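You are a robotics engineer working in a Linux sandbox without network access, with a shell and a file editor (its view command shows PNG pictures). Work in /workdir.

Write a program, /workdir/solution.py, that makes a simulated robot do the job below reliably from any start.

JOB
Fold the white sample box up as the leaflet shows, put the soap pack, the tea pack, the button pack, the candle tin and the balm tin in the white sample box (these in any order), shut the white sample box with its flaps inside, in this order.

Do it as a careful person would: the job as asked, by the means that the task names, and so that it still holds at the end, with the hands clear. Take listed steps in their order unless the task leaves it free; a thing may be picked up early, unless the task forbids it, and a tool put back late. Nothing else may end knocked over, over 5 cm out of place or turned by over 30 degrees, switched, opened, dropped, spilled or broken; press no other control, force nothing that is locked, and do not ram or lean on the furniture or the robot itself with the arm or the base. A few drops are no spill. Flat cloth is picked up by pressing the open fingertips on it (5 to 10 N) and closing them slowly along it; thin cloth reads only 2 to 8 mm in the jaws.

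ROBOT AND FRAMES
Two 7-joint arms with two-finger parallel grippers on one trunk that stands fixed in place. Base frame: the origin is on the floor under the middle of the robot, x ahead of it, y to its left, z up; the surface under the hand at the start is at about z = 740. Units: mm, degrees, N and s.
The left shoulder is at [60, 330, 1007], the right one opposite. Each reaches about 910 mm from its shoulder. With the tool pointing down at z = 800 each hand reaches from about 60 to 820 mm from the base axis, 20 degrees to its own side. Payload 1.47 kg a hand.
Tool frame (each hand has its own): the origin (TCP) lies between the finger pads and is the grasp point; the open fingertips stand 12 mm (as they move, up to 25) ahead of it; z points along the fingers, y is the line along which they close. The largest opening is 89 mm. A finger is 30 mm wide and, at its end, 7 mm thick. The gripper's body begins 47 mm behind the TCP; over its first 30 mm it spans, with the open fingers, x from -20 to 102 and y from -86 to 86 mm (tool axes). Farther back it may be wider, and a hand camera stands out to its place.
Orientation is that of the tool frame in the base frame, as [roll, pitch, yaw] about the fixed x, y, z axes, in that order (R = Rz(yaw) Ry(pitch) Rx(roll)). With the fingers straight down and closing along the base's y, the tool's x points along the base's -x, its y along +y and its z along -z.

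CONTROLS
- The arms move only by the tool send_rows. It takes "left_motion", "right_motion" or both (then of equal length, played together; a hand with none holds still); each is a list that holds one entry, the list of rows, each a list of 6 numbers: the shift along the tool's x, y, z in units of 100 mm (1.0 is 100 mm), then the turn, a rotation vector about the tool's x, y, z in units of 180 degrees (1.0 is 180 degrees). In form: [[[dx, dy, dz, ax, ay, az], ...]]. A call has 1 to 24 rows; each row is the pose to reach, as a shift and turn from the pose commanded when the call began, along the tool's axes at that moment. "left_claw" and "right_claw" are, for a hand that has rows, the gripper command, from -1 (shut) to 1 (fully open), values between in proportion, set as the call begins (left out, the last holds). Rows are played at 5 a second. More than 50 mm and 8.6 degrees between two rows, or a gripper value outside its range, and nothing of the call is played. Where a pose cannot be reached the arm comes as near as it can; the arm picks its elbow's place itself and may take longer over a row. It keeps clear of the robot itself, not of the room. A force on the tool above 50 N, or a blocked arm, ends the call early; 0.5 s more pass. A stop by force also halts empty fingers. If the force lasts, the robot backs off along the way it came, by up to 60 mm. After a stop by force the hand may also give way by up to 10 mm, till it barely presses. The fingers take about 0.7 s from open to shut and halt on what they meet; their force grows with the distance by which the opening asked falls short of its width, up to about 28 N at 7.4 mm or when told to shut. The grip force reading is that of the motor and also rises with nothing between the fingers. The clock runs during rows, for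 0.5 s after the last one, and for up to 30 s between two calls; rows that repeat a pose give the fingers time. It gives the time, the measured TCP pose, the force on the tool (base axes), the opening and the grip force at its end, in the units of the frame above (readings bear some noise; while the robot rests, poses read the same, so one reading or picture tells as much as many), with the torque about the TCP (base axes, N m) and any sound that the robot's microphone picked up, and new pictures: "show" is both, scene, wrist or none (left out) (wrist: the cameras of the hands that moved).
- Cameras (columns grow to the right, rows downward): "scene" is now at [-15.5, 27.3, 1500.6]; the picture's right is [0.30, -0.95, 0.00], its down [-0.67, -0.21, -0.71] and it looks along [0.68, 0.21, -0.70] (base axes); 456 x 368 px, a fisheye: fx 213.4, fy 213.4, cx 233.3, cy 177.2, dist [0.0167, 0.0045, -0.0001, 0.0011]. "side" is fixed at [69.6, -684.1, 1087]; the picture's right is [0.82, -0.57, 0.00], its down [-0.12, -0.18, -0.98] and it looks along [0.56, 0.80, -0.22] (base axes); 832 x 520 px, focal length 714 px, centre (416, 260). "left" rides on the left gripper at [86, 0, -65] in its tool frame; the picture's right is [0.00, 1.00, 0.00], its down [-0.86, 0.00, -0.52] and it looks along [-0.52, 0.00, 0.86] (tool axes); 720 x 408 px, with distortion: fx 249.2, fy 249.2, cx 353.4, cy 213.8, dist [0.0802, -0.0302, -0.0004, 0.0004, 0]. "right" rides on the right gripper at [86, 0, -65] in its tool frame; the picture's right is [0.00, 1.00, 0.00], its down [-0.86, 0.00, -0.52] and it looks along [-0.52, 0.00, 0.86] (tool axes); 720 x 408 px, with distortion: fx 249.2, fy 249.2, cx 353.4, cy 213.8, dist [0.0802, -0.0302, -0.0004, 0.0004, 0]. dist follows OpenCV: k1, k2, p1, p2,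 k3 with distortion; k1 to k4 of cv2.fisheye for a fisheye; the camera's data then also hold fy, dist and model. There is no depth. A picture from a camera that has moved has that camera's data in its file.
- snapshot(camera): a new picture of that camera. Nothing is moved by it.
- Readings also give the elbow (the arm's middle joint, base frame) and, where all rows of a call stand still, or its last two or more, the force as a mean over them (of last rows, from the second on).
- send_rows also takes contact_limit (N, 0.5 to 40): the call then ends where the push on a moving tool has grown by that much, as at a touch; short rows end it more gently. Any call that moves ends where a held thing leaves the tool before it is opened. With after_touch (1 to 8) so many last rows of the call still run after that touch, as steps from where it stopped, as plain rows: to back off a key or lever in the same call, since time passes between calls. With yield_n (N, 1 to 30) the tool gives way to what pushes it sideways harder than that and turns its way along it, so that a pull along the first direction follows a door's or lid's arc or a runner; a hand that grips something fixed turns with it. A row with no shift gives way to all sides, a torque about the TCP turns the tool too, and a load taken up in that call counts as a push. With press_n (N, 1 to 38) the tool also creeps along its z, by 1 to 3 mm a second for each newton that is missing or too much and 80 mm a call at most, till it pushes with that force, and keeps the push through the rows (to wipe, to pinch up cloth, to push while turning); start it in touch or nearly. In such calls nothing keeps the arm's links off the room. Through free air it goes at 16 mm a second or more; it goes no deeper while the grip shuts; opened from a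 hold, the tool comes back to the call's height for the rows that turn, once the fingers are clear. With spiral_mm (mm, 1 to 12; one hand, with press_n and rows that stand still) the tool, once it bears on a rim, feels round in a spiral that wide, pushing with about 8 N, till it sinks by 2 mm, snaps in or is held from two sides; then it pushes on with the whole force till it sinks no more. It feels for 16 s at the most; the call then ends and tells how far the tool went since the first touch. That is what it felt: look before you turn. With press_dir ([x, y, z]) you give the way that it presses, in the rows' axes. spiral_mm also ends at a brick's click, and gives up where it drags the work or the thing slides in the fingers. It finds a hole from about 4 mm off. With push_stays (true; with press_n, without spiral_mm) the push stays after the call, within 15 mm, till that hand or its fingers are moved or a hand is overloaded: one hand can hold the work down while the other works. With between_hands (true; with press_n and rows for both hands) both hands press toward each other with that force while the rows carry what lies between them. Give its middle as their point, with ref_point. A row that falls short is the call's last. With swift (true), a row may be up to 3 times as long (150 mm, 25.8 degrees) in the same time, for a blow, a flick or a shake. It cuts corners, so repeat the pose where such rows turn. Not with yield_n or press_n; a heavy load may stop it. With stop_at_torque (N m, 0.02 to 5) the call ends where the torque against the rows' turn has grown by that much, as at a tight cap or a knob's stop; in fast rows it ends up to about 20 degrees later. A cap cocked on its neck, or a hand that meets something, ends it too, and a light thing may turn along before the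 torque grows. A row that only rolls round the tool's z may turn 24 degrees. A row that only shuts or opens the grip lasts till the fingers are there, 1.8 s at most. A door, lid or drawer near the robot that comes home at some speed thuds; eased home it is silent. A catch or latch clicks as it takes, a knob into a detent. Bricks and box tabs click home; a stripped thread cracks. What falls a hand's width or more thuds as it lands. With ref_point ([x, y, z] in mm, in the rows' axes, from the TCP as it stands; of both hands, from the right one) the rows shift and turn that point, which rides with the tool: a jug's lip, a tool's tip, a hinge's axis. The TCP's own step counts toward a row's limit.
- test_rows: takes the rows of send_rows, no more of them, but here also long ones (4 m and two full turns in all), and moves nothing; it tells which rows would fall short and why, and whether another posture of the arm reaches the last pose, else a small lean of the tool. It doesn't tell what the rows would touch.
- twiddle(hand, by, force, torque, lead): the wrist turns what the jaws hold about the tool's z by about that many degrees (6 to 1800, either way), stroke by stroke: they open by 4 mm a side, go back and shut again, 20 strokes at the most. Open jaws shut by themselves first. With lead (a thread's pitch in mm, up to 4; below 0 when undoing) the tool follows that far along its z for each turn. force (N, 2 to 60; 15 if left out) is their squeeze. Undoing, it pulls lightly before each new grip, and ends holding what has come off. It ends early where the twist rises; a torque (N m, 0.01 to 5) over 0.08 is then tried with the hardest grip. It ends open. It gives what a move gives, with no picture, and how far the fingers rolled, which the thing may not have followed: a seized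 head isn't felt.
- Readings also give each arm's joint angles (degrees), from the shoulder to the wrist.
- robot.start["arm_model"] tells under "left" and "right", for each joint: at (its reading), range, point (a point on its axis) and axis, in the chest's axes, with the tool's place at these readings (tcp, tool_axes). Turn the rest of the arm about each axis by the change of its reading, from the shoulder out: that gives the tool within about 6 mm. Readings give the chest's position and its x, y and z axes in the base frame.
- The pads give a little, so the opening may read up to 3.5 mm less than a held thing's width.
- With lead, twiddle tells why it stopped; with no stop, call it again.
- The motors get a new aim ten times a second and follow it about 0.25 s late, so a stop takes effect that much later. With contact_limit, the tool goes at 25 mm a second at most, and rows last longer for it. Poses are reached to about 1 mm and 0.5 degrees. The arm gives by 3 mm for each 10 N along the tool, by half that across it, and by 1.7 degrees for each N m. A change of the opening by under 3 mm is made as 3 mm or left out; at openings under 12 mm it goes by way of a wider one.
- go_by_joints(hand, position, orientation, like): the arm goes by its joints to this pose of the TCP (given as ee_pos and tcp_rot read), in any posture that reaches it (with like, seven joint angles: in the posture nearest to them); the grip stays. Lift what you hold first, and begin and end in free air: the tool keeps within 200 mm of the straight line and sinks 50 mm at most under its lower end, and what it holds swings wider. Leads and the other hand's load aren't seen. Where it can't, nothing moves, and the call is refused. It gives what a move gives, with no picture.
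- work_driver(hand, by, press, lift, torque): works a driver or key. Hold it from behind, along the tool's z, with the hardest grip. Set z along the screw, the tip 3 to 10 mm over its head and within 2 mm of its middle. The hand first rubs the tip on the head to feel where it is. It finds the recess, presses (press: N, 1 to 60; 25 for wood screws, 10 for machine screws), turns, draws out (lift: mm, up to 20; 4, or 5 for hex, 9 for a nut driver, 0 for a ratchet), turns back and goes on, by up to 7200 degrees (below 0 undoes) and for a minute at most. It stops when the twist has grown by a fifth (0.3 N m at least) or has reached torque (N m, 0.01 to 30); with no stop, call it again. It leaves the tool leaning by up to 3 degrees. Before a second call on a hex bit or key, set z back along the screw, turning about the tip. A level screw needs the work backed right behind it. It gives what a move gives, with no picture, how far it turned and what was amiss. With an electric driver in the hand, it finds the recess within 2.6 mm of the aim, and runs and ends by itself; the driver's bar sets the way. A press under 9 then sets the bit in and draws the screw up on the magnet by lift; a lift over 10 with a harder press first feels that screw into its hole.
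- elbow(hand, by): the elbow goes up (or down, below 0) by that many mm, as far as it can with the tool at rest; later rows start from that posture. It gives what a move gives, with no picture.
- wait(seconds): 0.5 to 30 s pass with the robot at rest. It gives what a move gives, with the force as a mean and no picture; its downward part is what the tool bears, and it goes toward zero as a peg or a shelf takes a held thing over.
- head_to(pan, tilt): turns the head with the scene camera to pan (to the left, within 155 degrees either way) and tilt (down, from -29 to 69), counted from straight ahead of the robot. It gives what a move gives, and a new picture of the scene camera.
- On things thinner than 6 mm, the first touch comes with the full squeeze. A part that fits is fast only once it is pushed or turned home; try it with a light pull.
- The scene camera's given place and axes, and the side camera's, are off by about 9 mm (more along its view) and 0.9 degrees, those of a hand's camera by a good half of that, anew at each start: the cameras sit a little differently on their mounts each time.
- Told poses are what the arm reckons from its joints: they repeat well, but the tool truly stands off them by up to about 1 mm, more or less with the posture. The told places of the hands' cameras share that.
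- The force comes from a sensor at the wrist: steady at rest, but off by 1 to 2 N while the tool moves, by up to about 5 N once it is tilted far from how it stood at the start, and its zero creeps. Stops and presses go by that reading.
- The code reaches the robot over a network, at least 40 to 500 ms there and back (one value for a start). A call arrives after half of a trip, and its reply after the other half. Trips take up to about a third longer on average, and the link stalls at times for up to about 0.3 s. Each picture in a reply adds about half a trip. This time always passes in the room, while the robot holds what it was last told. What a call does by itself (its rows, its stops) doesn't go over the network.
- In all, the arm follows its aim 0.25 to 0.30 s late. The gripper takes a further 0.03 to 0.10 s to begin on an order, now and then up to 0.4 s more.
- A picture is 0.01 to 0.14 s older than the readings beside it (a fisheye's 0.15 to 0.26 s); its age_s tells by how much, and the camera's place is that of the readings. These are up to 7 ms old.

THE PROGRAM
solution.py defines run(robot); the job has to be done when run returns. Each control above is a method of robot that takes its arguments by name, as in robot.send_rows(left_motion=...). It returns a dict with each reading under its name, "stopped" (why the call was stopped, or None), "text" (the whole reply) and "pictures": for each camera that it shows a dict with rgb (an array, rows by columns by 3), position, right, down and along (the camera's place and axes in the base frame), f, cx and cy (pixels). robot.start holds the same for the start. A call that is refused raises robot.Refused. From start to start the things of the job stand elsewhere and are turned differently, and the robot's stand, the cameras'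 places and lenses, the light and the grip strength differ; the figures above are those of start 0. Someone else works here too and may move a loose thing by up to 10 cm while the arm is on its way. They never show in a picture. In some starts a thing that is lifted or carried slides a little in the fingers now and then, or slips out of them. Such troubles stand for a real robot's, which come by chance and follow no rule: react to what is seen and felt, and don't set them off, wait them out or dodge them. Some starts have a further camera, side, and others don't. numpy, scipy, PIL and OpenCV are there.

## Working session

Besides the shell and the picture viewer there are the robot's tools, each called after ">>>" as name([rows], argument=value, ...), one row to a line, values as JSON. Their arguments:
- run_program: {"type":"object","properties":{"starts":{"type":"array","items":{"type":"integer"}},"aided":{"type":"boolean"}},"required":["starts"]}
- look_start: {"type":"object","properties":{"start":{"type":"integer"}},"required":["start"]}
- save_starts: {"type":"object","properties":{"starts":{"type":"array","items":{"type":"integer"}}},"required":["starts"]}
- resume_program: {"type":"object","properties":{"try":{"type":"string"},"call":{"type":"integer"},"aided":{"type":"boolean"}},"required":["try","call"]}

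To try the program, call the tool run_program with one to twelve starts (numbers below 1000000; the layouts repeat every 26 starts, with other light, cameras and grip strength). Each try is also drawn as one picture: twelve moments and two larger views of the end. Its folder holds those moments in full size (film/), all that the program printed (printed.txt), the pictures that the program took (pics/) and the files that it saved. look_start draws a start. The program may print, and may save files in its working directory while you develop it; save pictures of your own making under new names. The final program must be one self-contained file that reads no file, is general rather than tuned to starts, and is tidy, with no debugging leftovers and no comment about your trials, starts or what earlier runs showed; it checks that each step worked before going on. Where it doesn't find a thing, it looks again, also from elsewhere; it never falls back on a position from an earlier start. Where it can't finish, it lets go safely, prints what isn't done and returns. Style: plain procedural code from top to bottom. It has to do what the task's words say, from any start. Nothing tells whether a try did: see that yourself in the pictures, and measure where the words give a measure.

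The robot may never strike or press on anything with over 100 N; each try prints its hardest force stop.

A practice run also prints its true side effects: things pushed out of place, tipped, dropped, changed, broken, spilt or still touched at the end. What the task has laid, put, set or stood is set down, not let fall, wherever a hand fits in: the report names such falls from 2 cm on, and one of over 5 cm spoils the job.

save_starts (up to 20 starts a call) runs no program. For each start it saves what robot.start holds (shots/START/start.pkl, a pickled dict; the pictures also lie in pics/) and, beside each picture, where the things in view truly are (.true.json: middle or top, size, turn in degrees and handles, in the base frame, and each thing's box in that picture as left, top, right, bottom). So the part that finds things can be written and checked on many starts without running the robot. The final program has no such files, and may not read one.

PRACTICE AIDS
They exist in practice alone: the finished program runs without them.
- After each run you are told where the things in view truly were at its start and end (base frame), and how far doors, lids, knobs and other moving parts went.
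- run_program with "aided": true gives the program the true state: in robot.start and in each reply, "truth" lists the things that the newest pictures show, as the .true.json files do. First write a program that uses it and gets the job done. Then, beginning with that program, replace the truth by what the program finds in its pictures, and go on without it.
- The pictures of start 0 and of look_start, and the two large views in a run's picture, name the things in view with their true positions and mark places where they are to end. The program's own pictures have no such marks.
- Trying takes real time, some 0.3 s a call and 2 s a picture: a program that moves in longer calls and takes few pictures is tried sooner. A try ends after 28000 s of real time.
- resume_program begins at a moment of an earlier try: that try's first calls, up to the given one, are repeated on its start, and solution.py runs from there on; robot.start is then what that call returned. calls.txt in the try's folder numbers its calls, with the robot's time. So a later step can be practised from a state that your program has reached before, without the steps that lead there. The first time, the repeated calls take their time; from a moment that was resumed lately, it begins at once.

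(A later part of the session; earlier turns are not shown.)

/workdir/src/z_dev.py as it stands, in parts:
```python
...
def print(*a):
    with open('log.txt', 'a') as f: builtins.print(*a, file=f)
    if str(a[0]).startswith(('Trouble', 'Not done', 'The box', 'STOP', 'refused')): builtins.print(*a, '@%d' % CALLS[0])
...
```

>>> run_program(starts=[1,3,5,6,7,17,18,22], aided=true)

```text
start 1: the program ran to its end; ended at 1115 s after 588 calls; force stops 0; side effects: none; picture: runs/060_start1/film.png
truly, at the start (base frame, mm): white sample box middle [481.0, 86.0, 741.0], turned 37.0 degrees; soap pack middle [500.0, -311.0, 749.0], turned 89.0 degrees; white sample box inside top [480.0, 87.0, 743.0], turned 37.0 degrees; tea pack middle [569.0, -201.0, 749.0], turned 1.0 degrees; button pack middle [488.0, -161.0, 748.0], turned 42.0 degrees; candle tin middle [693.0, -176.0, 749.0], turned -100.0 degrees; balm tin middle [339.0, -158.0, 749.0], turned -31.0 degrees; white sample box back wall middle [418.0, 168.0, 741.0], turned to -0.0 degrees (shut 90.0, open 0.0); white sample box left side middle [391.0, 18.0, 741.0], turned to -0.0 degrees (shut 90.0, open 0.0); white sample box left back ear middle [329.0, 99.0, 741.0], turned to 0.0 degrees (shut 90.0, open 0.0); white sample box right side middle [571.0, 155.0, 741.0], turned to -0.0 degrees (shut 90.0, open 0.0); white sample box front wall middle [544.0, 4.0, 741.0], turned to -0.0 degrees (shut 90.0, open 0.0); white sample box right back ear middle [509.0, 236.0, 741.0], turned to 0.0 degrees (shut 90.0, open 0.0); white sample box lid middle [359.0, 246.0, 741.0], turned to 0.0 degrees (shut 90.0, open 0.0); white sample box wall top middle [562.0, -20.0, 741.0], turned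 to -0.0 degrees (shut 90.0, open 0.0); white sample box left front ear middle [453.0, -64.0, 741.0], turned to -0.0 degrees (shut 90.0, open 0.0)
truly, at the end (base frame, mm): white sample box middle [465.0, -141.0, 741.0], turned 0.0 degrees; soap pack middle [411.0, -166.0, 752.0], turned 90.0 degrees; white sample box inside top [465.0, -140.0, 743.0], turned 0.0 degrees; tea pack middle [518.0, -162.0, 752.0], turned -90.0 degrees; button pack middle [463.0, -163.0, 751.0], turned 0.0 degrees; candle tin middle [432.0, -106.0, 752.0], turned -118.0 degrees; balm tin middle [496.0, -104.0, 752.0], turned -64.0 degrees; white sample box wall top middle [466.0, -215.0, 795.0], turned to 89.7 degrees (shut 90.0, open 0.0); white sample box right front ear middle [523.0, -214.0, 768.0], turned to 89.6 degrees (shut 90.0, open 0.0); white sample box lid flap middle [466.0, -206.0, 775.0], turned to 88.2 degrees (shut 90.0, open 0.0); white sample box front wall middle [466.0, -218.0, 768.0], turned to 89.5 degrees (shut 90.0, open 0.0); white sample box inner wall middle [466.0, -211.0, 768.0], turned to 89.5 degrees (shut 90.0, open 0.0); white sample box lid middle [465.0, -134.0, 796.0], turned to 91.4 degrees (shut 90.0, open 0.0); white sample box left front ear middle [408.0, -215.0, 768.0], turned to 89.6 degrees (shut 90.0, open 0.0); white sample box right lid wing middle [547.0, -137.0, 776.0], turned to 90.4 degrees (shut 90.0, open 0.0); white sample box right side middle [552.0, -141.0, 768.0], turned to 89.5 degrees (shut 90.0, open 0.0)
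truly, parts that move: white sample box back wall turns from 90 (shut) to 0 (open) degrees: -0 at the start, -0.2 to 90.5 on the way, 87.5 at the end; white sample box left side turns from 90 (shut) to 0 (open) degrees: -0 at the start, -0 to 146.8 on the way, 89.2 at the end; white sample box left back ear turns from 90 (shut) to 0 (open) degrees: 0 at the start, -27.9 to 153.2 on the way, 90.2 at the end; white sample box right side turns from 90 (shut) to 0 (open) degrees: -0 at the start, -0 to 144.2 on the way, 89.5 at the end; white sample box front wall turns from 90 (shut) to 0 (open) degrees: -0 at the start, -0 to 90.5 on the way, 89.5 at the end; white sample box right back ear turns from 90 (shut) to 0 (open) degrees: 0 at the start, -22.4 to 152.1 on the way, 89.8 at the end; white sample box lid turns from 90 (shut) to 0 (open) degrees: 0 at the start, -0.4 to 92.2 on the way, 91.4 at the end; white sample box wall top turns from 90 (shut) to 0 (open) degrees: -0 at the start, -0 to 97.9 on the way, 89.7 at the end
Trouble: the tea pack could not be put in @449
The box is folded, packed and shut. @588

start 3: the program ran to its end; ended at 917 s after 507 calls; force stops 0; side effects: none; picture: runs/060_start3/film.png
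truly, at the start (base frame, mm): white sample box middle [539.0, 283.0, 741.0], turned 17.0 degrees; soap pack middle [488.0, -35.0, 749.0], turned 130.0 degrees; white sample box inside top [539.0, 285.0, 743.0], turned 17.0 degrees; tea pack middle [567.0, 32.0, 749.0], turned 94.0 degrees; button pack middle [523.0, -159.0, 748.0], turned -22.0 degrees; candle tin middle [724.0, 69.0, 749.0], turned 140.0 degrees; balm tin middle [640.0, -55.0, 749.0], turned -164.0 degrees; white sample box left side middle [431.0, 251.0, 741.0], turned to -0.0 degrees (shut 90.0, open 0.0); white sample box left front ear middle [460.0, 153.0, 741.0], turned to -0.0 degrees (shut 90.0, open 0.0); white sample box left back ear middle [402.0, 349.0, 741.0], turned to 0.0 degrees (shut 90.0, open 0.0); white sample box front wall middle [569.0, 184.0, 741.0], turned to -0.0 degrees (shut 90.0, open 0.0); white sample box wall top middle [577.0, 155.0, 741.0], turned to -0.0 degrees (shut 90.0, open 0.0); white sample box inner wall middle [586.0, 127.0, 741.0], turned to -0.0 degrees (shut 90.0, open 0.0); white sample box back wall middle [510.0, 382.0, 741.0], turned to -0.0 degrees (shut 90.0, open 0.0); white sample box left lid wing middle [383.0, 450.0, 741.0], turned to 0.0 degrees (shut 90.0, open 0.0); white sample box right side middle [648.0, 315.0, 741.0], turned to -0.0 degrees (shut 90.0, open 0.0)
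truly, at the end (base frame, mm): white sample box middle [469.0, -139.0, 741.0], turned 1.0 degrees; soap pack middle [414.0, -163.0, 752.0], turned 89.0 degrees; white sample box inside top [468.0, -137.0, 743.0], turned 1.0 degrees; tea pack middle [523.0, -160.0, 752.0], turned 91.0 degrees; button pack middle [466.0, -161.0, 751.0], turned 0.0 degrees; candle tin middle [436.0, -104.0, 752.0], turned 116.0 degrees; balm tin middle [501.0, -102.0, 752.0], turned 169.0 degrees; white sample box wall top middle [469.0, -212.0, 795.0], turned to 89.4 degrees (shut 90.0, open 0.0); white sample box right front ear middle [527.0, -212.0, 768.0], turned to 89.6 degrees (shut 90.0, open 0.0); white sample box lid flap middle [469.0, -204.0, 776.0], turned to 88.4 degrees (shut 90.0, open 0.0); white sample box front wall middle [469.0, -216.0, 768.0], turned to 89.5 degrees (shut 90.0, open 0.0); white sample box inner wall middle [469.0, -208.0, 768.0], turned to 89.8 degrees (shut 90.0, open 0.0); white sample box lid middle [468.0, -132.0, 796.0], turned to 91.1 degrees (shut 90.0, open 0.0); white sample box left front ear middle [412.0, -213.0, 768.0], turned to 89.6 degrees (shut 90.0, open 0.0); white sample box right lid wing middle [551.0, -134.0, 776.0], turned to 89.7 degrees (shut 90.0, open 0.0); white sample box right side middle [555.0, -138.0, 768.0], turned to 89.5 degrees (shut 90.0, open 0.0)
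truly, parts that move: white sample box left side turns from 90 (shut) to 0 (open) degrees: -0 at the start, -0 to 146.9 on the way, 89.2 at the end; white sample box left front ear turns from 90 (shut) to 0 (open) degrees: -0 at the start, -28.1 to 150.5 on the way, 89.6 at the end; white sample box left back ear turns from 90 (shut) to 0 (open) degrees: 0 at the start, -28 to 152.4 on the way, 90 at the end; white sample box front wall turns from 90 (shut) to 0 (open) degrees: -0 at the start, -0 to 90.5 on the way, 89.5 at the end; white sample box wall top turns from 90 (shut) to 0 (open) degrees: -0 at the start, -0 to 98.4 on the way, 89.4 at the end; white sample box inner wall turns from 90 (shut) to 0 (open) degrees: -0 at the start, -0.3 to 106.5 on the way, 89.8 at the end; white sample box back wall turns from 90 (shut) to 0 (open) degrees: -0 at the start, -0.2 to 90.5 on the way, 87.5 at the end; white sample box left lid wing turns from 90 (shut) to 0 (open) degrees: 0 at the start, 0 to 148.1 on the way, 88 at the end
The box is folded, packed and shut. @507

start 5: the program ran to its end; ended at 1092 s after 545 calls; force stops 0; side effects: none; picture: runs/060_start5/film.png
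truly, at the start (base frame, mm): white sample box middle [531.0, 154.0, 741.0], turned 108.0 degrees; soap pack middle [646.0, -57.0, 749.0], turned -172.0 degrees; white sample box inside top [530.0, 153.0, 743.0], turned 108.0 degrees; tea pack middle [596.0, -143.0, 749.0], turned 158.0 degrees; button pack middle [511.0, -82.0, 748.0], turned -158.0 degrees; candle tin middle [501.0, -165.0, 749.0], turned -128.0 degrees; balm tin middle [681.0, -164.0, 749.0], turned 131.0 degrees; white sample box back wall middle [433.0, 121.0, 741.0], turned to -0.0 degrees (shut 90.0, open 0.0); white sample box left side middle [567.0, 46.0, 741.0], turned to -0.0 degrees (shut 90.0, open 0.0); white sample box right side middle [496.0, 261.0, 741.0], turned to -0.0 degrees (shut 90.0, open 0.0); white sample box left back ear middle [470.0, 14.0, 741.0], turned to 0.0 degrees (shut 90.0, open 0.0); white sample box right back ear middle [398.0, 229.0, 741.0], turned to 0.0 degrees (shut 90.0, open 0.0); white sample box front wall middle [629.0, 186.0, 741.0], turned to -0.0 degrees (shut 90.0, open 0.0); white sample box lid middle [340.0, 91.0, 741.0], turned to 0.0 degrees (shut 90.0, open 0.0); white sample box wall top middle [658.0, 196.0, 741.0], turned to -0.0 degrees (shut 90.0, open 0.0); white sample box left front ear middle [664.0, 79.0, 741.0], turned to -0.0 degrees (shut 90.0, open 0.0)
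truly, at the end (base frame, mm): white sample box middle [462.0, -132.0, 741.0], turned 0.0 degrees; soap pack middle [406.0, -156.0, 752.0], turned 90.0 degrees; white sample box inside top [462.0, -131.0, 743.0], turned 0.0 degrees; tea pack middle [514.0, -156.0, 752.0], turned 90.0 degrees; button pack middle [462.0, -154.0, 751.0], turned -179.0 degrees; candle tin middle [428.0, -97.0, 752.0], turned -152.0 degrees; balm tin middle [493.0, -96.0, 752.0], turned 112.0 degrees; white sample box wall top middle [462.0, -206.0, 795.0], turned to 88.9 degrees (shut 90.0, open 0.0); white sample box right front ear middle [520.0, -205.0, 768.0], turned to 89.6 degrees (shut 90.0, open 0.0); white sample box lid flap middle [462.0, -197.0, 776.0], turned to 88.5 degrees (shut 90.0, open 0.0); white sample box front wall middle [462.0, -209.0, 768.0], turned to 89.5 degrees (shut 90.0, open 0.0); white sample box inner wall middle [462.0, -202.0, 769.0], turned to 90.4 degrees (shut 90.0, open 0.0); white sample box lid middle [462.0, -125.0, 796.0], turned to 91.0 degrees (shut 90.0, open 0.0); white sample box left front ear middle [405.0, -206.0, 768.0], turned to 89.6 degrees (shut 90.0, open 0.0); white sample box right lid wing middle [544.0, -128.0, 776.0], turned to 90.2 degrees (shut 90.0, open 0.0); white sample box right side middle [549.0, -132.0, 768.0], turned to 89.5 degrees (shut 90.0, open 0.0)
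truly, parts that move: white sample box back wall turns from 90 (shut) to 0 (open) degrees: -0 at the start, -0.8 to 90.5 on the way, 87.5 at the end; white sample box left side turns from 90 (shut) to 0 (open) degrees: -0 at the start, -0 to 146.9 on the way, 89.5 at the end; white sample box right side turns from 90 (shut) to 0 (open) degrees: -0 at the start, -0 to 145.4 on the way, 89.5 at the end; white sample box left back ear turns from 90 (shut) to 0 (open) degrees: 0 at the start, -27.9 to 153.9 on the way, 90 at the end; white sample box right back ear turns from 90 (shut) to 0 (open) degrees: 0 at the start, -25.3 to 151.5 on the way, 90 at the end; white sample box front wall turns from 90 (shut) to 0 (open) degrees: -0 at the start, -0 to 90.5 on the way, 89.5 at the end; white sample box lid turns from 90 (shut) to 0 (open) degrees: 0 at the start, -0.4 to 91.9 on the way, 91 at the end; white sample box wall top turns from 90 (shut) to 0 (open) degrees: -0 at the start, -0 to 97.8 on the way, 88.9 at the end
STOP @307 stopped in row 2 (right hand): the held thing left the tool; the commanded pose is now the measured one @307
The box is folded, packed and shut. @545

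start 6: the program ran to its end; ended at 1007 s after 504 calls; force stops 0; side effects: none; picture: runs/060_start6/film.png
truly, at the start (base frame, mm): white sample box middle [603.0, 156.0, 741.0], turned -3.0 degrees; soap pack middle [458.0, -56.0, 749.0], turned -125.0 degrees; white sample box inside top [603.0, 157.0, 743.0], turned -3.0 degrees; tea pack middle [448.0, -176.0, 749.0], turned 64.0 degrees; button pack middle [740.0, -81.0, 748.0], turned -57.0 degrees; candle tin middle [592.0, -233.0, 749.0], turned 3.0 degrees; balm tin middle [584.0, -97.0, 749.0], turned -87.0 degrees; white sample box left side middle [490.0, 163.0, 741.0], turned to -0.0 degrees (shut 90.0, open 0.0); white sample box left front ear middle [484.0, 60.0, 741.0], turned to -0.0 degrees (shut 90.0, open 0.0); white sample box left back ear middle [497.0, 265.0, 741.0], turned to 0.0 degrees (shut 90.0, open 0.0); white sample box front wall middle [597.0, 53.0, 741.0], turned to -0.0 degrees (shut 90.0, open 0.0); white sample box back wall middle [610.0, 259.0, 741.0], turned to -0.0 degrees (shut 90.0, open 0.0); white sample box wall top middle [595.0, 23.0, 741.0], turned to -0.0 degrees (shut 90.0, open 0.0); white sample box left lid wing middle [514.0, 366.0, 741.0], turned to 0.0 degrees (shut 90.0, open 0.0); white sample box inner wall middle [593.0, -7.0, 741.0], turned to -0.0 degrees (shut 90.0, open 0.0); white sample box lid middle [616.0, 357.0, 741.0], turned to 0.0 degrees (shut 90.0, open 0.0)
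truly, at the end (base frame, mm): white sample box middle [463.0, -128.0, 741.0], turned 1.0 degrees; soap pack middle [411.0, -152.0, 752.0], turned 91.0 degrees; white sample box inside top [463.0, -127.0, 743.0], turned 1.0 degrees; tea pack middle [518.0, -149.0, 752.0], turned -89.0 degrees; button pack middle [461.0, -153.0, 751.0], turned 1.0 degrees; candle tin middle [429.0, -94.0, 752.0], turned 0.0 degrees; balm tin middle [494.0, -92.0, 752.0], turned -121.0 degrees; white sample box wall top middle [464.0, -202.0, 795.0], turned to 88.4 degrees (shut 90.0, open 0.0); white sample box right front ear middle [521.0, -201.0, 768.0], turned to 89.6 degrees (shut 90.0, open 0.0); white sample box lid flap middle [464.0, -194.0, 775.0], turned to 88.1 degrees (shut 90.0, open 0.0); white sample box front wall middle [464.0, -205.0, 768.0], turned to 89.5 degrees (shut 90.0, open 0.0); white sample box inner wall middle [464.0, -198.0, 769.0], turned to 90.8 degrees (shut 90.0, open 0.0); white sample box lid middle [463.0, -121.0, 796.0], turned to 91.5 degrees (shut 90.0, open 0.0); white sample box left front ear middle [406.0, -202.0, 768.0], turned to 89.6 degrees (shut 90.0, open 0.0); white sample box right lid wing middle [545.0, -124.0, 775.0], turned to 90.1 degrees (shut 90.0, open 0.0); white sample box right side middle [550.0, -127.0, 768.0], turned to 89.5 degrees (shut 90.0, open 0.0)
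truly, parts that move: white sample box left side turns from 90 (shut) to 0 (open) degrees: -0 at the start, -0 to 147.4 on the way, 89.6 at the end; white sample box left front ear turns from 90 (shut) to 0 (open) degrees: -0 at the start, -30.2 to 141.9 on the way, 89.6 at the end; white sample box left back ear turns from 90 (shut) to 0 (open) degrees: 0 at the start, -30.1 to 152.9 on the way, 90 at the end; white sample box front wall turns from 90 (shut) to 0 (open) degrees: -0 at the start, -0 to 90.6 on the way, 89.5 at the end; white sample box back wall turns from 90 (shut) to 0 (open) degrees: -0 at the start, -0.2 to 90.5 on the way, 87.5 at the end; white sample box wall top turns from 90 (shut) to 0 (open) degrees: -0 at the start, -0 to 97.6 on the way, 88.4 at the end; white sample box left lid wing turns from 90 (shut) to 0 (open) degrees: 0 at the start, 0 to 148.9 on the way, 88.3 at the end; white sample box inner wall turns from 90 (shut) to 0 (open) degrees: -0 at the start, -0.2 to 109.1 on the way, 90.8 at the end
The box is folded, packed and shut. @504

start 7: the program ran to its end; ended at 144 s after 77 calls; force stops 0; side effects: none; picture: runs/060_start7/film.png
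truly, at the start (base frame, mm): white sample box middle [595.0, 222.0, 741.0], turned 11.0 degrees; soap pack middle [522.0, -216.0, 749.0], turned -23.0 degrees; white sample box inside top [595.0, 224.0, 743.0], turned 11.0 degrees; tea pack middle [744.0, -138.0, 749.0], turned 117.0 degrees; button pack middle [601.0, -28.0, 748.0], turned -116.0 degrees; candle tin middle [718.0, -13.0, 749.0], turned -86.0 degrees; balm tin middle [634.0, -198.0, 749.0], turned -6.0 degrees; white sample box left side middle [484.0, 200.0, 741.0], turned to -0.0 degrees (shut 90.0, open 0.0); white sample box left front ear middle [504.0, 100.0, 741.0], turned to -0.0 degrees (shut 90.0, open 0.0); white sample box left back ear middle [464.0, 301.0, 741.0], turned to 0.0 degrees (shut 90.0, open 0.0); white sample box front wall middle [615.0, 121.0, 741.0], turned to -0.0 degrees (shut 90.0, open 0.0); white sample box wall top middle [621.0, 91.0, 741.0], turned to -0.0 degrees (shut 90.0, open 0.0); white sample box inner wall middle [627.0, 63.0, 741.0], turned to -0.0 degrees (shut 90.0, open 0.0); white sample box back wall middle [575.0, 323.0, 741.0], turned to -0.0 degrees (shut 90.0, open 0.0); white sample box left lid wing middle [455.0, 403.0, 741.0], turned to 0.0 degrees (shut 90.0, open 0.0); white sample box lid middle [556.0, 420.0, 741.0], turned to 0.0 degrees (shut 90.0, open 0.0)
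truly, at the end (base frame, mm): white sample box middle [595.0, 222.0, 741.0], turned 11.0 degrees; soap pack middle [681.0, -393.0, 749.0], turned -43.0 degrees; white sample box inside top [595.0, 224.0, 743.0], turned 11.0 degrees; tea pack middle [744.0, -138.0, 749.0], turned 117.0 degrees; button pack middle [563.0, -305.0, 748.0], turned -145.0 degrees; candle tin middle [718.0, -13.0, 749.0], turned -86.0 degrees; balm tin middle [680.0, -300.0, 749.0], turned -17.0 degrees; white sample box lid middle [556.0, 420.0, 741.0], turned to 0.0 degrees (shut 90.0, open 0.0); white sample box left lid wing middle [455.0, 403.0, 741.0], turned to 0.0 degrees (shut 90.0, open 0.0); white sample box back wall middle [575.0, 323.0, 741.0], turned to -0.0 degrees (shut 90.0, open 0.0); white sample box lid flap middle [538.0, 511.0, 741.0], turned to 0.0 degrees (shut 90.0, open 0.0); white sample box left back ear middle [464.0, 301.0, 741.0], turned to 0.0 degrees (shut 90.0, open 0.0); white sample box right lid wing middle [656.0, 443.0, 741.0], turned to 0.0 degrees (shut 90.0, open 0.0); white sample box right back ear middle [686.0, 345.0, 741.0], turned to 0.0 degrees (shut 90.0, open 0.0); white sample box left side middle [484.0, 200.0, 741.0], turned to -0.0 degrees (shut 90.0, open 0.0); white sample box right side middle [706.0, 244.0, 741.0], turned to -0.0 degrees (shut 90.0, open 0.0)
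truly, parts that move: white sample box left side turns from 90 (shut) to 0 (open) degrees: -0 at the start, -0 to -0 on the way, -0 at the end; white sample box left front ear turns from 90 (shut) to 0 (open) degrees: -0 at the start, -0 to -0 on the way, -0 at the end; white sample box left back ear turns from 90 (shut) to 0 (open) degrees: 0 at the start, 0 to 0 on the way, 0 at the end; white sample box front wall turns from 90 (shut) to 0 (open) degrees: -0 at the start, -0 to -0 on the way, -0 at the end; white sample box wall top turns from 90 (shut) to 0 (open) degrees: -0 at the start, -0 to -0 on the way, -0 at the end; white sample box inner wall turns from 90 (shut) to 0 (open) degrees: -0 at the start, -0 to -0 on the way, -0 at the end; white sample box back wall turns from 90 (shut) to 0 (open) degrees: -0 at the start, -0 to -0 on the way, -0 at the end; white sample box left lid wing turns from 90 (shut) to 0 (open) degrees: 0 at the start, 0 to 0 on the way, 0 at the end
Trouble: the right hand cannot reach that far @53
Trouble: the right hand cannot reach that far @63
Trouble: the right hand cannot reach that far @73
Not done: making room for folding, laying the blank within reach, measuring the blank, folding the sides up, folding the ears in, squaring the sides, rolling the front wall over the ears, making room for the lid, folding the lid's wings and flap, raising the back wall, packing the five things, shutting the box @77

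start 17: the program ran to its end; ended at 1032 s after 543 calls; force stops 1, the hardest at 50 N; side effects: none; picture: runs/060_start17/film.png
truly, at the start (base frame, mm): white sample box middle [512.0, 49.0, 741.0], turned 124.0 degrees; soap pack middle [468.0, -284.0, 749.0], turned -82.0 degrees; white sample box inside top [511.0, 48.0, 743.0], turned 124.0 degrees; tea pack middle [658.0, -243.0, 749.0], turned -82.0 degrees; button pack middle [744.0, -45.0, 748.0], turned -98.0 degrees; candle tin middle [620.0, -132.0, 749.0], turned -68.0 degrees; balm tin middle [538.0, -200.0, 749.0], turned -10.0 degrees; white sample box left lid wing middle [400.0, -150.0, 741.0], turned to 0.0 degrees (shut 90.0, open 0.0); white sample box left back ear middle [491.0, -102.0, 741.0], turned to 0.0 degrees (shut 90.0, open 0.0); white sample box right back ear middle [364.0, 85.0, 741.0], turned to 0.0 degrees (shut 90.0, open 0.0); white sample box right side middle [449.0, 143.0, 741.0], turned to -0.0 degrees (shut 90.0, open 0.0); white sample box right lid wing middle [285.0, 19.0, 741.0], turned to 0.0 degrees (shut 90.0, open 0.0); white sample box back wall middle [427.0, -9.0, 741.0], turned to -0.0 degrees (shut 90.0, open 0.0); white sample box left side middle [576.0, -45.0, 741.0], turned to -0.0 degrees (shut 90.0, open 0.0); white sample box right front ear middle [534.0, 200.0, 741.0], turned to -0.0 degrees (shut 90.0, open 0.0); white sample box lid middle [345.0, -64.0, 741.0], turned to 0.0 degrees (shut 90.0, open 0.0)
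truly, at the end (base frame, mm): white sample box middle [470.0, -138.0, 741.0], turned 1.0 degrees; soap pack middle [416.0, -164.0, 752.0], turned -89.0 degrees; white sample box inside top [470.0, -136.0, 743.0], turned 1.0 degrees; tea pack middle [523.0, -160.0, 752.0], turned -89.0 degrees; button pack middle [468.0, -160.0, 751.0], turned -179.0 degrees; candle tin middle [435.0, -104.0, 752.0], turned -86.0 degrees; balm tin middle [501.0, -101.0, 752.0], turned -15.0 degrees; white sample box wall top middle [471.0, -211.0, 795.0], turned to 88.9 degrees (shut 90.0, open 0.0); white sample box right front ear middle [528.0, -211.0, 768.0], turned to 89.6 degrees (shut 90.0, open 0.0); white sample box lid flap middle [471.0, -203.0, 774.0], turned to 87.8 degrees (shut 90.0, open 0.0); white sample box front wall middle [471.0, -215.0, 768.0], turned to 89.5 degrees (shut 90.0, open 0.0); white sample box inner wall middle [471.0, -208.0, 769.0], turned to 90.3 degrees (shut 90.0, open 0.0); white sample box lid middle [470.0, -131.0, 795.0], turned to 91.9 degrees (shut 90.0, open 0.0); white sample box left front ear middle [413.0, -212.0, 768.0], turned to 89.6 degrees (shut 90.0, open 0.0); white sample box right lid wing middle [552.0, -133.0, 775.0], turned to 90.8 degrees (shut 90.0, open 0.0); white sample box right side middle [557.0, -137.0, 768.0], turned to 89.6 degrees (shut 90.0, open 0.0)
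truly, parts that move: white sample box left lid wing turns from 90 (shut) to 0 (open) degrees: 0 at the start, 0 to 147.5 on the way, 88 at the end; white sample box left back ear turns from 90 (shut) to 0 (open) degrees: 0 at the start, -27.9 to 151.7 on the way, 89.6 at the end; white sample box right back ear turns from 90 (shut) to 0 (open) degrees: 0 at the start, -27.9 to 151 on the way, 89.6 at the end; white sample box right side turns from 90 (shut) to 0 (open) degrees: -0 at the start, -0 to 146.3 on the way, 89.6 at the end; white sample box right lid wing turns from 90 (shut) to 0 (open) degrees: 0 at the start, 0 to 152.6 on the way, 90.8 at the end; white sample box back wall turns from 90 (shut) to 0 (open) degrees: -0 at the start, -0.2 to 90.5 on the way, 87.6 at the end; white sample box left side turns from 90 (shut) to 0 (open) degrees: -0 at the start, -0 to 146.5 on the way, 89.6 at the end; white sample box right front ear turns from 90 (shut) to 0 (open) degrees: -0 at the start, -27.9 to 149.7 on the way, 89.6 at the end
STOP @8 stopped in row 2 (right hand): the force on the tool passed its limit at 50 N (the readings are from after the @8
Trouble: a hand ran into something @8
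The box is folded, packed and shut. @543

start 18: the program ran to its end; ended at 1107 s after 509 calls; force stops 0; side effects: none; picture: runs/060_start18/film.png
truly, at the start (base frame, mm): white sample box middle [491.0, 38.0, 741.0], turned -40.0 degrees; soap pack middle [433.0, -183.0, 749.0], turned -141.0 degrees; white sample box inside top [492.0, 39.0, 743.0], turned -40.0 degrees; tea pack middle [479.0, -310.0, 749.0], turned -139.0 degrees; button pack middle [763.0, -80.0, 748.0], turned -161.0 degrees; candle tin middle [593.0, -217.0, 749.0], turned 36.0 degrees; balm tin middle [681.0, -173.0, 749.0], turned 55.0 degrees; white sample box left side middle [404.0, 111.0, 741.0], turned to -0.0 degrees (shut 90.0, open 0.0); white sample box left back ear middle [470.0, 189.0, 741.0], turned to 0.0 degrees (shut 90.0, open 0.0); white sample box back wall middle [557.0, 117.0, 741.0], turned to -0.0 degrees (shut 90.0, open 0.0); white sample box left front ear middle [338.0, 32.0, 741.0], turned to -0.0 degrees (shut 90.0, open 0.0); white sample box front wall middle [424.0, -41.0, 741.0], turned to -0.0 degrees (shut 90.0, open 0.0); white sample box wall top middle [405.0, -64.0, 741.0], turned to -0.0 degrees (shut 90.0, open 0.0); white sample box right side middle [577.0, -35.0, 741.0], turned to -0.0 degrees (shut 90.0, open 0.0); white sample box left lid wing middle [544.0, 260.0, 741.0], turned to 0.0 degrees (shut 90.0, open 0.0); white sample box lid middle [620.0, 192.0, 741.0], turned to 0.0 degrees (shut 90.0, open 0.0)
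truly, at the end (base frame, mm): white sample box middle [466.0, -140.0, 741.0], turned 0.0 degrees; soap pack middle [412.0, -162.0, 752.0], turned 89.0 degrees; white sample box inside top [466.0, -139.0, 743.0], turned 0.0 degrees; tea pack middle [521.0, -161.0, 752.0], turned 90.0 degrees; button pack middle [463.0, -163.0, 751.0], turned -180.0 degrees; candle tin middle [434.0, -106.0, 752.0], turned 34.0 degrees; balm tin middle [498.0, -105.0, 752.0], turned 37.0 degrees; white sample box wall top middle [467.0, -214.0, 795.0], turned to 88.1 degrees (shut 90.0, open 0.0); white sample box lid flap middle [467.0, -205.0, 778.0], turned to 89.1 degrees (shut 90.0, open 0.0); white sample box right front ear middle [524.0, -214.0, 768.0], turned to 89.6 degrees (shut 90.0, open 0.0); white sample box front wall middle [467.0, -217.0, 768.0], turned to 89.5 degrees (shut 90.0, open 0.0); white sample box inner wall middle [467.0, -210.0, 769.0], turned to 91.1 degrees (shut 90.0, open 0.0); white sample box lid middle [466.0, -133.0, 797.0], turned to 90.3 degrees (shut 90.0, open 0.0); white sample box left front ear middle [409.0, -214.0, 768.0], turned to 89.6 degrees (shut 90.0, open 0.0); white sample box right lid wing middle [548.0, -137.0, 777.0], turned to 90.1 degrees (shut 90.0, open 0.0); white sample box right side middle [553.0, -140.0, 768.0], turned to 89.4 degrees (shut 90.0, open 0.0)
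truly, parts that move: white sample box left side turns from 90 (shut) to 0 (open) degrees: -0 at the start, -0 to 145.6 on the way, 89.1 at the end; white sample box left back ear turns from 90 (shut) to 0 (open) degrees: 0 at the start, -26.1 to 153.4 on the way, 90 at the end; white sample box back wall turns from 90 (shut) to 0 (open) degrees: -0 at the start, -0.2 to 90.5 on the way, 87.4 at the end; white sample box left front ear turns from 90 (shut) to 0 (open) degrees: -0 at the start, -26.2 to 150.9 on the way, 89.6 at the end; white sample box front wall turns from 90 (shut) to 0 (open) degrees: -0 at the start, -0 to 90.5 on the way, 89.5 at the end; white sample box wall top turns from 90 (shut) to 0 (open) degrees: -0 at the start, -0 to 98 on the way, 88.1 at the end; white sample box right side turns from 90 (shut) to 0 (open) degrees: -0 at the start, -0 to 146.1 on the way, 89.4 at the end; white sample box left lid wing turns from 90 (shut) to 0 (open) degrees: 0 at the start, 0 to 147.9 on the way, 88 at the end
The box is folded, packed and shut. @509

start 22: the program ran to its end; ended at 1078 s after 510 calls; force stops 0; side effects: none; picture: runs/060_start22/film.png
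truly, at the start (base frame, mm): white sample box middle [576.0, 212.0, 742.0], turned -20.0 degrees; soap pack middle [505.0, -79.0, 749.0], turned 52.0 degrees; white sample box inside top [576.0, 214.0, 743.0], turned -20.0 degrees; tea pack middle [462.0, -229.0, 749.0], turned 2.0 degrees; button pack middle [590.0, -180.0, 748.0], turned -13.0 degrees; candle tin middle [677.0, -170.0, 749.0], turned -35.0 degrees; balm tin middle [630.0, -75.0, 749.0], turned 88.0 degrees; white sample box left side middle [469.0, 250.0, 742.0], turned to 0.0 degrees (shut 90.0, open 0.0); white sample box left front ear middle [435.0, 154.0, 741.0], turned to 0.0 degrees (shut 90.0, open 0.0); white sample box front wall middle [541.0, 115.0, 741.0], turned to 0.0 degrees (shut 90.0, open 0.0); white sample box wall top middle [531.0, 87.0, 741.0], turned to 0.0 degrees (shut 90.0, open 0.0); white sample box left back ear middle [504.0, 347.0, 742.0], turned to 0.0 degrees (shut 90.0, open 0.0); white sample box inner wall middle [521.0, 59.0, 741.0], turned to 0.0 degrees (shut 90.0, open 0.0); white sample box back wall middle [611.0, 309.0, 741.0], turned to -0.0 degrees (shut 90.0, open 0.0); white sample box right side middle [682.0, 174.0, 742.0], turned to 0.0 degrees (shut 90.0, open 0.0); white sample box right front ear middle [648.0, 78.0, 741.0], turned to -0.0 degrees (shut 90.0, open 0.0)
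truly, at the end (base frame, mm): white sample box middle [468.0, -136.0, 741.0], turned 0.0 degrees; soap pack middle [414.0, -159.0, 752.0], turned -91.0 degrees; white sample box inside top [468.0, -134.0, 743.0], turned 0.0 degrees; tea pack middle [522.0, -158.0, 752.0], turned -91.0 degrees; button pack middle [464.0, -158.0, 751.0], turned 0.0 degrees; candle tin middle [437.0, -101.0, 752.0], turned -49.0 degrees; balm tin middle [500.0, -100.0, 752.0], turned 74.0 degrees; white sample box wall top middle [468.0, -209.0, 795.0], turned to 89.2 degrees (shut 90.0, open 0.0); white sample box lid flap middle [468.0, -201.0, 777.0], turned to 88.8 degrees (shut 90.0, open 0.0); white sample box right front ear middle [525.0, -210.0, 768.0], turned to 89.6 degrees (shut 90.0, open 0.0); white sample box front wall middle [468.0, -213.0, 768.0], turned to 89.5 degrees (shut 90.0, open 0.0); white sample box inner wall middle [468.0, -206.0, 768.0], turned to 90.1 degrees (shut 90.0, open 0.0); white sample box lid middle [468.0, -129.0, 797.0], turned to 90.7 degrees (shut 90.0, open 0.0); white sample box left front ear middle [411.0, -209.0, 768.0], turned to 89.6 degrees (shut 90.0, open 0.0); white sample box right lid wing middle [550.0, -133.0, 777.0], turned to 90.3 degrees (shut 90.0, open 0.0); white sample box right side middle [555.0, -136.0, 768.0], turned to 89.5 degrees (shut 90.0, open 0.0)
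truly, parts that move: white sample box left side turns from 90 (shut) to 0 (open) degrees: 0 at the start, 0 to 146.9 on the way, 89.3 at the end; white sample box left front ear turns from 90 (shut) to 0 (open) degrees: 0 at the start, -28 to 150.7 on the way, 89.6 at the end; white sample box front wall turns from 90 (shut) to 0 (open) degrees: 0 at the start, 0 to 90.5 on the way, 89.5 at the end; white sample box wall top turns from 90 (shut) to 0 (open) degrees: 0 at the start, 0 to 98.3 on the way, 89.2 at the end; white sample box left back ear turns from 90 (shut) to 0 (open) degrees: 0 at the start, -27.9 to 153.1 on the way, 90 at the end; white sample box inner wall turns from 90 (shut) to 0 (open) degrees: 0 at the start, -0.1 to 109.1 on the way, 90.1 at the end; white sample box back wall turns from 90 (shut) to 0 (open) degrees: -0 at the start, -0.5 to 90.5 on the way, 87.5 at the end; white sample box right side turns from 90 (shut) to 0 (open) degrees: 0 at the start, 0 to 144.9 on the way, 89.5 at the end
STOP @271 stopped in row 1 (right hand): the held thing left the tool; the commanded pose is now the measured one @271
The box is folded, packed and shut. @510
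```

```bash
cd /workdir/runs; echo "### 17"; head -8 060_start17/log.txt | cut -c1-200; head -12 060_start17/calls.txt; echo "### 7"; cut -c1-140 060_start7/log.txt | head -40; echo "### 1"; sed -n '/== pack/,/== shut/p' 060_start1/log.txt | cut -c1-140 | head -50
```

```text
### 17
== look_round @0 t=0 cpu 1
STOP @8 stopped in row 2 (right hand): the force on the tool passed its limit at 50 N (the readings are from after the
Trouble: a hand ran into something
box [513.4  46.3 124.5] 0.99 err [ 1.4 -2.7  0.5]  @32
soap p [ 469.3 -289.2   97.5] 1.00 err [ 1.3 -5.2 -0.5] @33
tea pa [ 656.8 -250.6  100. ] 1.00 err [-1.2 -7.6  2. ] @33
button [742.1 -55.2  79.3] 1.00 err [ -1.9 -10.2  -2.7] @33
candle [ 619.2 -138.9    5.7] 1.00 err [-0.8 -6.9  0. ] @33
1 1.2 s send_rows
2 6.5 s go_by_joints
3 7.8 s send_rows
4 13.5 s go_by_joints
5 13.7 s snapshot
6 14.0 s snapshot
7 16.4 s send_rows
8 18.3 s send_rows
9 19.8 s send_rows
10 23.3 s send_rows
11 24.6 s send_rows
12 25.7 s send_rows
### 7
== look_round @0 t=0 cpu 1
box [594.1 217.7  11. ] 0.94 err [-0.9 -4.3 -0. ]  @16
soap p [ 530.9 -221.7  157.3] 1.00 err [ 8.9 -5.7  0.3] @17
tea pa [ 748.  -146.5  122.7] 1.00 err [ 4.  -8.5  5.7] @17
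button [596.8 -24.1  72.7] 1.00 err [-4.2  3.9  8.7] @17
candle [724.3 -21.8   5.3] 1.00 err [ 6.3 -8.8 -0. ] @17
balm t [ 640.2 -206.    -1.8] 1.00 err [ 6.2 -8.   0. ] @17
table 739.9 250.0 -564.0
== clear_the_ground @17 t=27 cpu 4
balm t [ 643.  -189.2   -2.4] 0.56 err [9.  8.8 0. ] right 13 0 45 @21
held 44.8
  set down 0.14 [ 0.3 -0.2  0.7]
soap p [ 534.1 -211.6  157.9] 0.76 err [12.1  4.4  0.9] right -23 0 40 @33
held 40.0
  set down 0.37 [0.3 0.  0.6]
button [596.9 -16.9  61.8] 0.72 err [-4.1 11.1 -2.2] right 73 0 36 @45
held 35.6
  set down 1.29 [ 0.2 -0.4  0.5]
Trouble: the right hand cannot reach that far
box [594.9 217.7  10.6] 0.94 err [-0.1 -4.3 -0.4]  @63
Trouble: the right hand cannot reach that far
box [595.  217.5  10.7] 0.93 err [-0.  -4.5 -0.3]  @73
Trouble: the right hand cannot reach that far
Not done: making room for folding, laying the blank within reach, measuring the blank, folding the sides up, folding the ears in, squaring t
### 1
== pack @364 t=767 cpu 18
box [ 463.5 -141.     0.5] 0.99 err [ 0.5 -0.   0.5]  @367
soap p [ 499.7 -310.1   89.3] 1.00 err [-0.3  0.9  0.3] right -91 0 40 @371
held 40.0
  set down 0.47 [ 0.2 -0.3  1.4]
box [ 463.3 -141.     0.2] 1.00 err [-0.7 -0.   0.2]  @382
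soap p [ 426.7 -165.8   90.8] 0.88 err [-0.3  0.2 -0.2] @384
tea pa [ 569.8 -398.6  -21.1] 1.00 err [ 0.8  0.4 -0.1] right -18 0 44 @388
held 0.0
tea pa [ 563.5 -476.6  157.2] 0.81 err [ 1.5 -0.6  0.2] right -22 0 44 @403
tea pa [ 563.6 -476.7  -22.2] 0.82 err [ 1.6 -0.7  0.8] right -20 0 44 @413
tea pa [ 563.9 -476.7  -21.8] 0.81 err [ 1.9 -0.7  1.2] right -18 0 44 @423
tea pa [ 563.8 -476.8  157.8] 0.82 err [ 1.8 -0.8  0.8] right -21 0 44 @433
tea pa [ 562.7 -476.2  -22.3] 0.85 err [ 0.7 -0.2  0.7] right -21 0 44 @443
Trouble: the tea pack could not be put in
box [ 464.3 -141.4    0.6] 1.00 err [ 0.3 -0.4  0.6] BW=41 @459
box [ 464.2 -141.1    0.6] 0.94 err [ 0.2 -0.1  0.6]  @462
tea pa [ 563.  -476.4  157.8] 0.87 err [ 1.  -0.4  0.8] right -22 0 44 @466
tea pa [ 563.1 -476.7  -22.3] 0.81 err [ 1.1 -0.7  0.7] right -29 0 44 @476
held 43.6
  set down 1.24 [-0.1 -0.3 -0.3]
box [ 463.  -141.1    0.2] 0.99 err [-1.  -0.1  0.2]  @487
tea pa [ 500.2 -163.1   88.5] 0.78 err [ 0.2 -1.1 -2.5] @489
button [ 469.3 -400.1    8.9] 1.00 err [ 0.3 -0.1 -0.1] right 8 0 36 @501
held 35.6
  set down 0.59 [ 0.1 -0.3  0.8]
box [ 463.7 -140.9    0.2] 1.00 err [-0.3  0.1  0.2]  @512
button [ 461.9 -164.    -0.5] 0.59 err [-0.1 -1.  -0.5] @514
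candle [ 688.7 -398.5    4.3] 0.98 err [-0.3  1.5 -0. ] right -91 0 45 @518
held 44.4
  set down 0.44 [ 0.2 -0.   0.4]
box [ 463.3 -140.7    0.2] 0.95 err [-0.7  0.3  0.2]  @529
candle [ 430.8 -103.9    1.7] 0.69 err [-0.2  2.1 -0. ] @531
balm t [ 687.6 -300.1   -2.6] 0.78 err [-0.4 -0.1  0. ] right -85 0 45 @535
held 44.4
  set down 0.64 [ 0.1 -0.2  0.3]
box [ 463.2 -140.9    0.3] 0.98 err [-0.8  0.1  0.3]  @546
balm t [ 494.8 -103.1   18.7] 0.59 err [-0.2 -0.1  0. ] @548
soap p [ 410.2 -164.2   90.5] 0.47 err [0.2 1.8 0.5] @550
tea pa [ 519.2 -162.9   90.9] 0.44 err [ 1.2 -0.9 -0.1] @552
button [ 462.  -164.2  179.4] 0.71 err [ 0.  -1.2 -0.6] @554
candle [ 430.6 -104.3    0.1] 0.69 err [-0.4  1.7 -0. ] @556
balm t [ 494.3 -102.9   16.4] 0.54 err [-0.7  0.1  0. ] @558
== shut @558 t=1038 cpu 30
```

```bash
cd /workdir; cat > solution.py <<'E'
def run(robot):
    print(robot.start['text'][:1500])
    r = robot.snapshot(camera='right')
    r = robot.snapshot(camera='scene')
    r = robot.send_rows(right_motion=[[[0,0,0.25,0,0,0],[0,0,0.5,0,0,0]]], contact_limit=2)
    print(r['text'][:1500])
E
grep -h '^mounts' runs/05[2-6]*/log.txt runs/060*/log.txt | cut -c1-90; python3 - <<'E'
import glob,re,numpy as np
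out=[]
for f in glob.glob('/workdir/runs/05[26]*/log.txt')+glob.glob('/workdir/runs/060*/log.txt'):
    t=open(f).read(); 
    if '== clear_the' not in t: continue
    t=t.split('== clear_the')[1].split('==')[0]
    es=[]
    for m in re.finditer(r'err \[\s*(\S+)\s+(\S+)\s+\S+\s*\] (right|left) (\S+) (\S+)',t):
        x,y,h=float(m[1]),float(m[2]),np.radians(float(m[4]))
        es.append((x*np.cos(h)+y*np.sin(h), -x*np.sin(h)+y*np.cos(h)))
    if es: print(f.split('/')[3], np.round(np.median(es,0),1), len(es), end=' | ')
E
```

```text
mounts [ 4.7  1.3  2.8 -0.2 -0.2  0.2] [ 2.1 -2.5 -7.2 -0.2 -0.3 -0.3]
mounts [-2.1 -2.1 -1.8 -0.1  0.1  0.1] [ 1.2 -0.5  5.5 -0.1 -0.3 -0.5]
mounts [-2.6 -1.6 -9.7  0.1  0.5 -0.1] [-5.6  2.6  5.7 -0.3  0.  -0.4]
mounts [ 1.3  1.8  4.   0.3 -0.  -0.6] [ 1.5 -1.7  5.6 -0.6 -0.5  0.1]
mounts [0.7 1.6 0.4 0.1 0.1 0.4] [ 3.7  5.1  3.5  0.  -0.   0.4]
mounts [-2.1 -1.5  3.2  0.   0.2  0.1] [-0.9  5.5 -1.4  0.   0.1 -0. ]
mounts [-1.4  0.4  3.7 -0.4  0.  -0. ] [ 4.2  1.1 -7.2 -0.1  0.3 -0.3]
mounts [ -4.1  -7.  -10.6  -0.4   0.3   0. ] [-3.2  0.1  0.5 -0.3 -0.2 -0.1]
mounts [ 3.6  0.2 -4.5 -0.1 -0.  -0.1] [ 1.6 -2.4  3.2 -0.1 -0.1 -0. ]
mounts [ 1.7 -4.2  1.8  0.4  0.1 -0. ] [  1.    6.  -10.7  -0.1  -0.2   0.2]
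mounts [-2.   1.3 -5.5  1.1  0.6 -0.7] [ 1.8  0.2 -8.3 -0.3  0.2 -0.3]
mounts [-0.9 -4.   3.4  0.1  0.4 -0.6] [-0.   4.2 -3.9 -0.3 -0.1 -0.5]
mounts [ 3.4  3.9  1.6  0.1  0.  -0.3] [ 3.2  0.4 -5.3  0.2 -0.3 -0.1]
mounts [-2.6 -1.5  3.  -0.   0.3 -0. ] [-1.6  5.2 -1.4 -0.1  0.2 -0. ]
mounts [-1.4  0.   4.  -0.4  0.  -0.1] [ 4.6  1.2 -7.2 -0.1  0.2 -0.4]
mounts [ 1.5 -4.1  1.9  0.4  0.1 -0. ] [  0.7   5.8 -10.5  -0.2  -0.2   0.2]
mounts [-4.4 -0.3 -5.7 -0.2 -0.1 -0.4] [ -0.   -2.7 -12.5  -0.1   0.1  -0. ]
mounts [-1.2 -4.   3.2  0.1  0.4 -0.6] [ 0.2  4.7 -4.  -0.2 -0.1 -0.5]
mounts [-1.1  1.5 -7.4  0.2  0.1 -0.4] [ -1.7   1.1 -11.1  -0.1  -0.    0.1]
056_start5 [ 7.3 -0.2] 6 | 052_start20 [ 4.7 -4.9] 5 | 052_start12 [0.  1.2] 6 | 052_start0 [1.6 1.7] 5 | 056_start18 [4.2 5.1] 4 | 056_start19 [ 1.8 -3.3] 6 | 052_start24 [1.9 0.5] 6 | 056_start17 [ 6.7 -1.6] 4 | 056_start21 [-1.6 -0.1] 6 | 056_start22 [ 9.5 -1.2] 6 | 056_start10 [6.9 4.6] 5 | 056_start4 [2.8 1.7] 5 | 060_start6 [ 4.5 -1.3] 5 | 060_start1 [1.5 2.2] 4 | 060_start7 [9.4 7.2] 3 | 060_start17 [ 6.9 -1.6] 4 | 060_start3 [0.8 0.9] 5 | 060_start18 [4.  5.1] 4 | 060_start5 [7.4 0.1] 6 | 060_start22 [ 9.6 -1.4] 5 | 
```

>>> resume_program(try="060_start17", call=7, aided=true)

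```text
start 17: the program ran to its end; ended at 19 s after 3 calls; force stops 0; side effects: none; picture: runs/061_start17/film.png
truly, at the start (base frame, mm): white sample box middle [512.0, 49.0, 741.0], turned 124.0 degrees; soap pack middle [468.0, -284.0, 749.0], turned -82.0 degrees; white sample box inside top [511.0, 48.0, 743.0], turned 124.0 degrees; tea pack middle [658.0, -243.0, 749.0], turned -82.0 degrees; button pack middle [744.0, -45.0, 748.0], turned -98.0 degrees; candle tin middle [620.0, -132.0, 749.0], turned -68.0 degrees; balm tin middle [538.0, -200.0, 749.0], turned -10.0 degrees; white sample box left lid wing middle [400.0, -150.0, 741.0], turned to 0.0 degrees (shut 90.0, open 0.0); white sample box left back ear middle [491.0, -102.0, 741.0], turned to 0.0 degrees (shut 90.0, open 0.0); white sample box right back ear middle [364.0, 85.0, 741.0], turned to 0.0 degrees (shut 90.0, open 0.0); white sample box right side middle [449.0, 143.0, 741.0], turned to -0.0 degrees (shut 90.0, open 0.0); white sample box right lid wing middle [285.0, 19.0, 741.0], turned to 0.0 degrees (shut 90.0, open 0.0); white sample box back wall middle [427.0, -9.0, 741.0], turned to -0.0 degrees (shut 90.0, open 0.0); white sample box left side middle [576.0, -45.0, 741.0], turned to -0.0 degrees (shut 90.0, open 0.0); white sample box right front ear middle [534.0, 200.0, 741.0], turned to -0.0 degrees (shut 90.0, open 0.0); white sample box lid middle [345.0, -64.0, 741.0], turned to 0.0 degrees (shut 90.0, open 0.0)
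truly, at the end (base frame, mm): white sample box middle [512.0, 49.0, 741.0], turned 124.0 degrees; soap pack middle [468.0, -284.0, 749.0], turned -82.0 degrees; white sample box inside top [511.0, 48.0, 743.0], turned 124.0 degrees; tea pack middle [658.0, -243.0, 749.0], turned -82.0 degrees; button pack middle [744.0, -45.0, 748.0], turned -98.0 degrees; candle tin middle [620.0, -132.0, 749.0], turned -68.0 degrees; balm tin middle [538.0, -200.0, 749.0], turned -10.0 degrees; white sample box left lid wing middle [400.0, -150.0, 741.0], turned to 0.0 degrees (shut 90.0, open 0.0); white sample box left back ear middle [491.0, -102.0, 741.0], turned to 0.0 degrees (shut 90.0, open 0.0); white sample box lid flap middle [268.0, -116.0, 741.0], turned to 0.0 degrees (shut 90.0, open 0.0); white sample box right front ear middle [534.0, 200.0, 741.0], turned to -0.0 degrees (shut 90.0, open 0.0); white sample box lid middle [345.0, -64.0, 741.0], turned to 0.0 degrees (shut 90.0, open 0.0); box leaflet middle [812.0, 269.0, 873.0], turned -78.0 degrees; white sample box left side middle [576.0, -45.0, 741.0], turned to -0.0 degrees (shut 90.0, open 0.0); white sample box right side middle [449.0, 143.0, 741.0], turned to -0.0 degrees (shut 90.0, open 0.0); white sample box back wall middle [427.0, -9.0, 741.0], turned to -0.0 degrees (shut 90.0, open 0.0)
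truly, parts that move: white sample box left lid wing turns from 90 (shut) to 0 (open) degrees: 0 at the start, 0 to 0 on the way, 0 at the end; white sample box left back ear turns from 90 (shut) to 0 (open) degrees: 0 at the start, 0 to 0 on the way, 0 at the end; white sample box right back ear turns from 90 (shut) to 0 (open) degrees: 0 at the start, 0 to 0 on the way, 0 at the end; white sample box right side turns from 90 (shut) to 0 (open) degrees: -0 at the start, -0 to -0 on the way, -0 at the end; white sample box right lid wing turns from 90 (shut) to 0 (open) degrees: 0 at the start, 0 to 0 on the way, 0 at the end; white sample box back wall turns from 90 (shut) to 0 (open) degrees: -0 at the start, -0 to -0 on the way, -0 at the end; white sample box left side turns from 90 (shut) to 0 (open) degrees: -0 at the start, -0 to -0 on the way, -0 at the end; white sample box right front ear turns from 90 (shut) to 0 (open) degrees: -0 at the start, -0 to -0 on the way, -0 at the end
time_s: 16.4
left_ee_pos: [520.1, 399.8, 1024.6]
left_tcp_rot: [-179.9, 0.0, 90.0]
left_force: [0.1, -0.1, -0.3]
left_torque: [0.0, 0.01, 0.0]
left_gripper_width: 88.8
left_finger_force: 0.1
left_joint angles: [14.1, -2.7, -22.2, 110.2, -1.0, 72.3, 82.2]
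left_elbow: [99.1, 340.9, 1302.0]
right_ee_pos: [453.5, -401.4, 789.6]
right_tcp_rot: [180.0, 0.2, -89.9]
right_force: [0.3, -0.4, 0.5]
right_torque: [0.06, 0.04, 0.01]
right_gripper_width: 0.0
right_finger_force: 22.7
right_joint angles: [-3.0, 6.3, -7.2, 143.4, 2.0, 30.5, 78.1]
right_elbow: [143.1, -340.9, 1292.9]
right joints allow a turn about the tool's z of: [100.0, -260.0]
chest position: [0.1, -0.2, 1006.9]
chest axes: [[1.0, 0.0, 0.0], [0.0, 1.0, 0.0], [0.0, 0.0, 1.0]]
head pan, tilt: [2.8, 53.2]
time_s: 19.0
left_ee_pos: [520.1, 399.9, 1024.5]
left_tcp_rot: [-179.9, 0.0, 90.0]
left_force: [-0.1, 0.1, -0.2]
left_torque: [-0.02, -0.02, 0.0]
left_gripper_width: 88.8
left_finger_force: 0.0
left_joint angles: [14.1, -2.7, -22.2, 110.2, -1.1, 72.3, 82.2]
left_elbow: [99.1, 340.9, 1302.0]
right_ee_pos: [452.4, -401.5, 764.4]
right_tcp_rot: [180.0, 0.2, -89.9]
right_force: [-0.1, -0.3, 1.6]
right_torque: [0.01, 0.05, 0.02]
right_gripper_width: 0.0
right_finger_force: 22.2
right_joint angles: [-3.2, 10.5, -6.8, 143.8, 3.2, 25.9, 77.1]
right_elbow: [163.9, -341.9, 1286.1]
right joints allow a turn about the tool's z of: [140.0, -300.0]
chest position: [0.1, -0.2, 1006.9]
chest axes: [[1.0, 0.0, 0.0], [0.0, 1.0, 0.0], [0.0, 0.0, 1.0]]
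head pan, tilt: [2.8, 53.2]
stopped in row 2 (right hand): the force on the tool changed by as much as was asked; the commanded pose now lies on the row's line, as far along as the tool got
```

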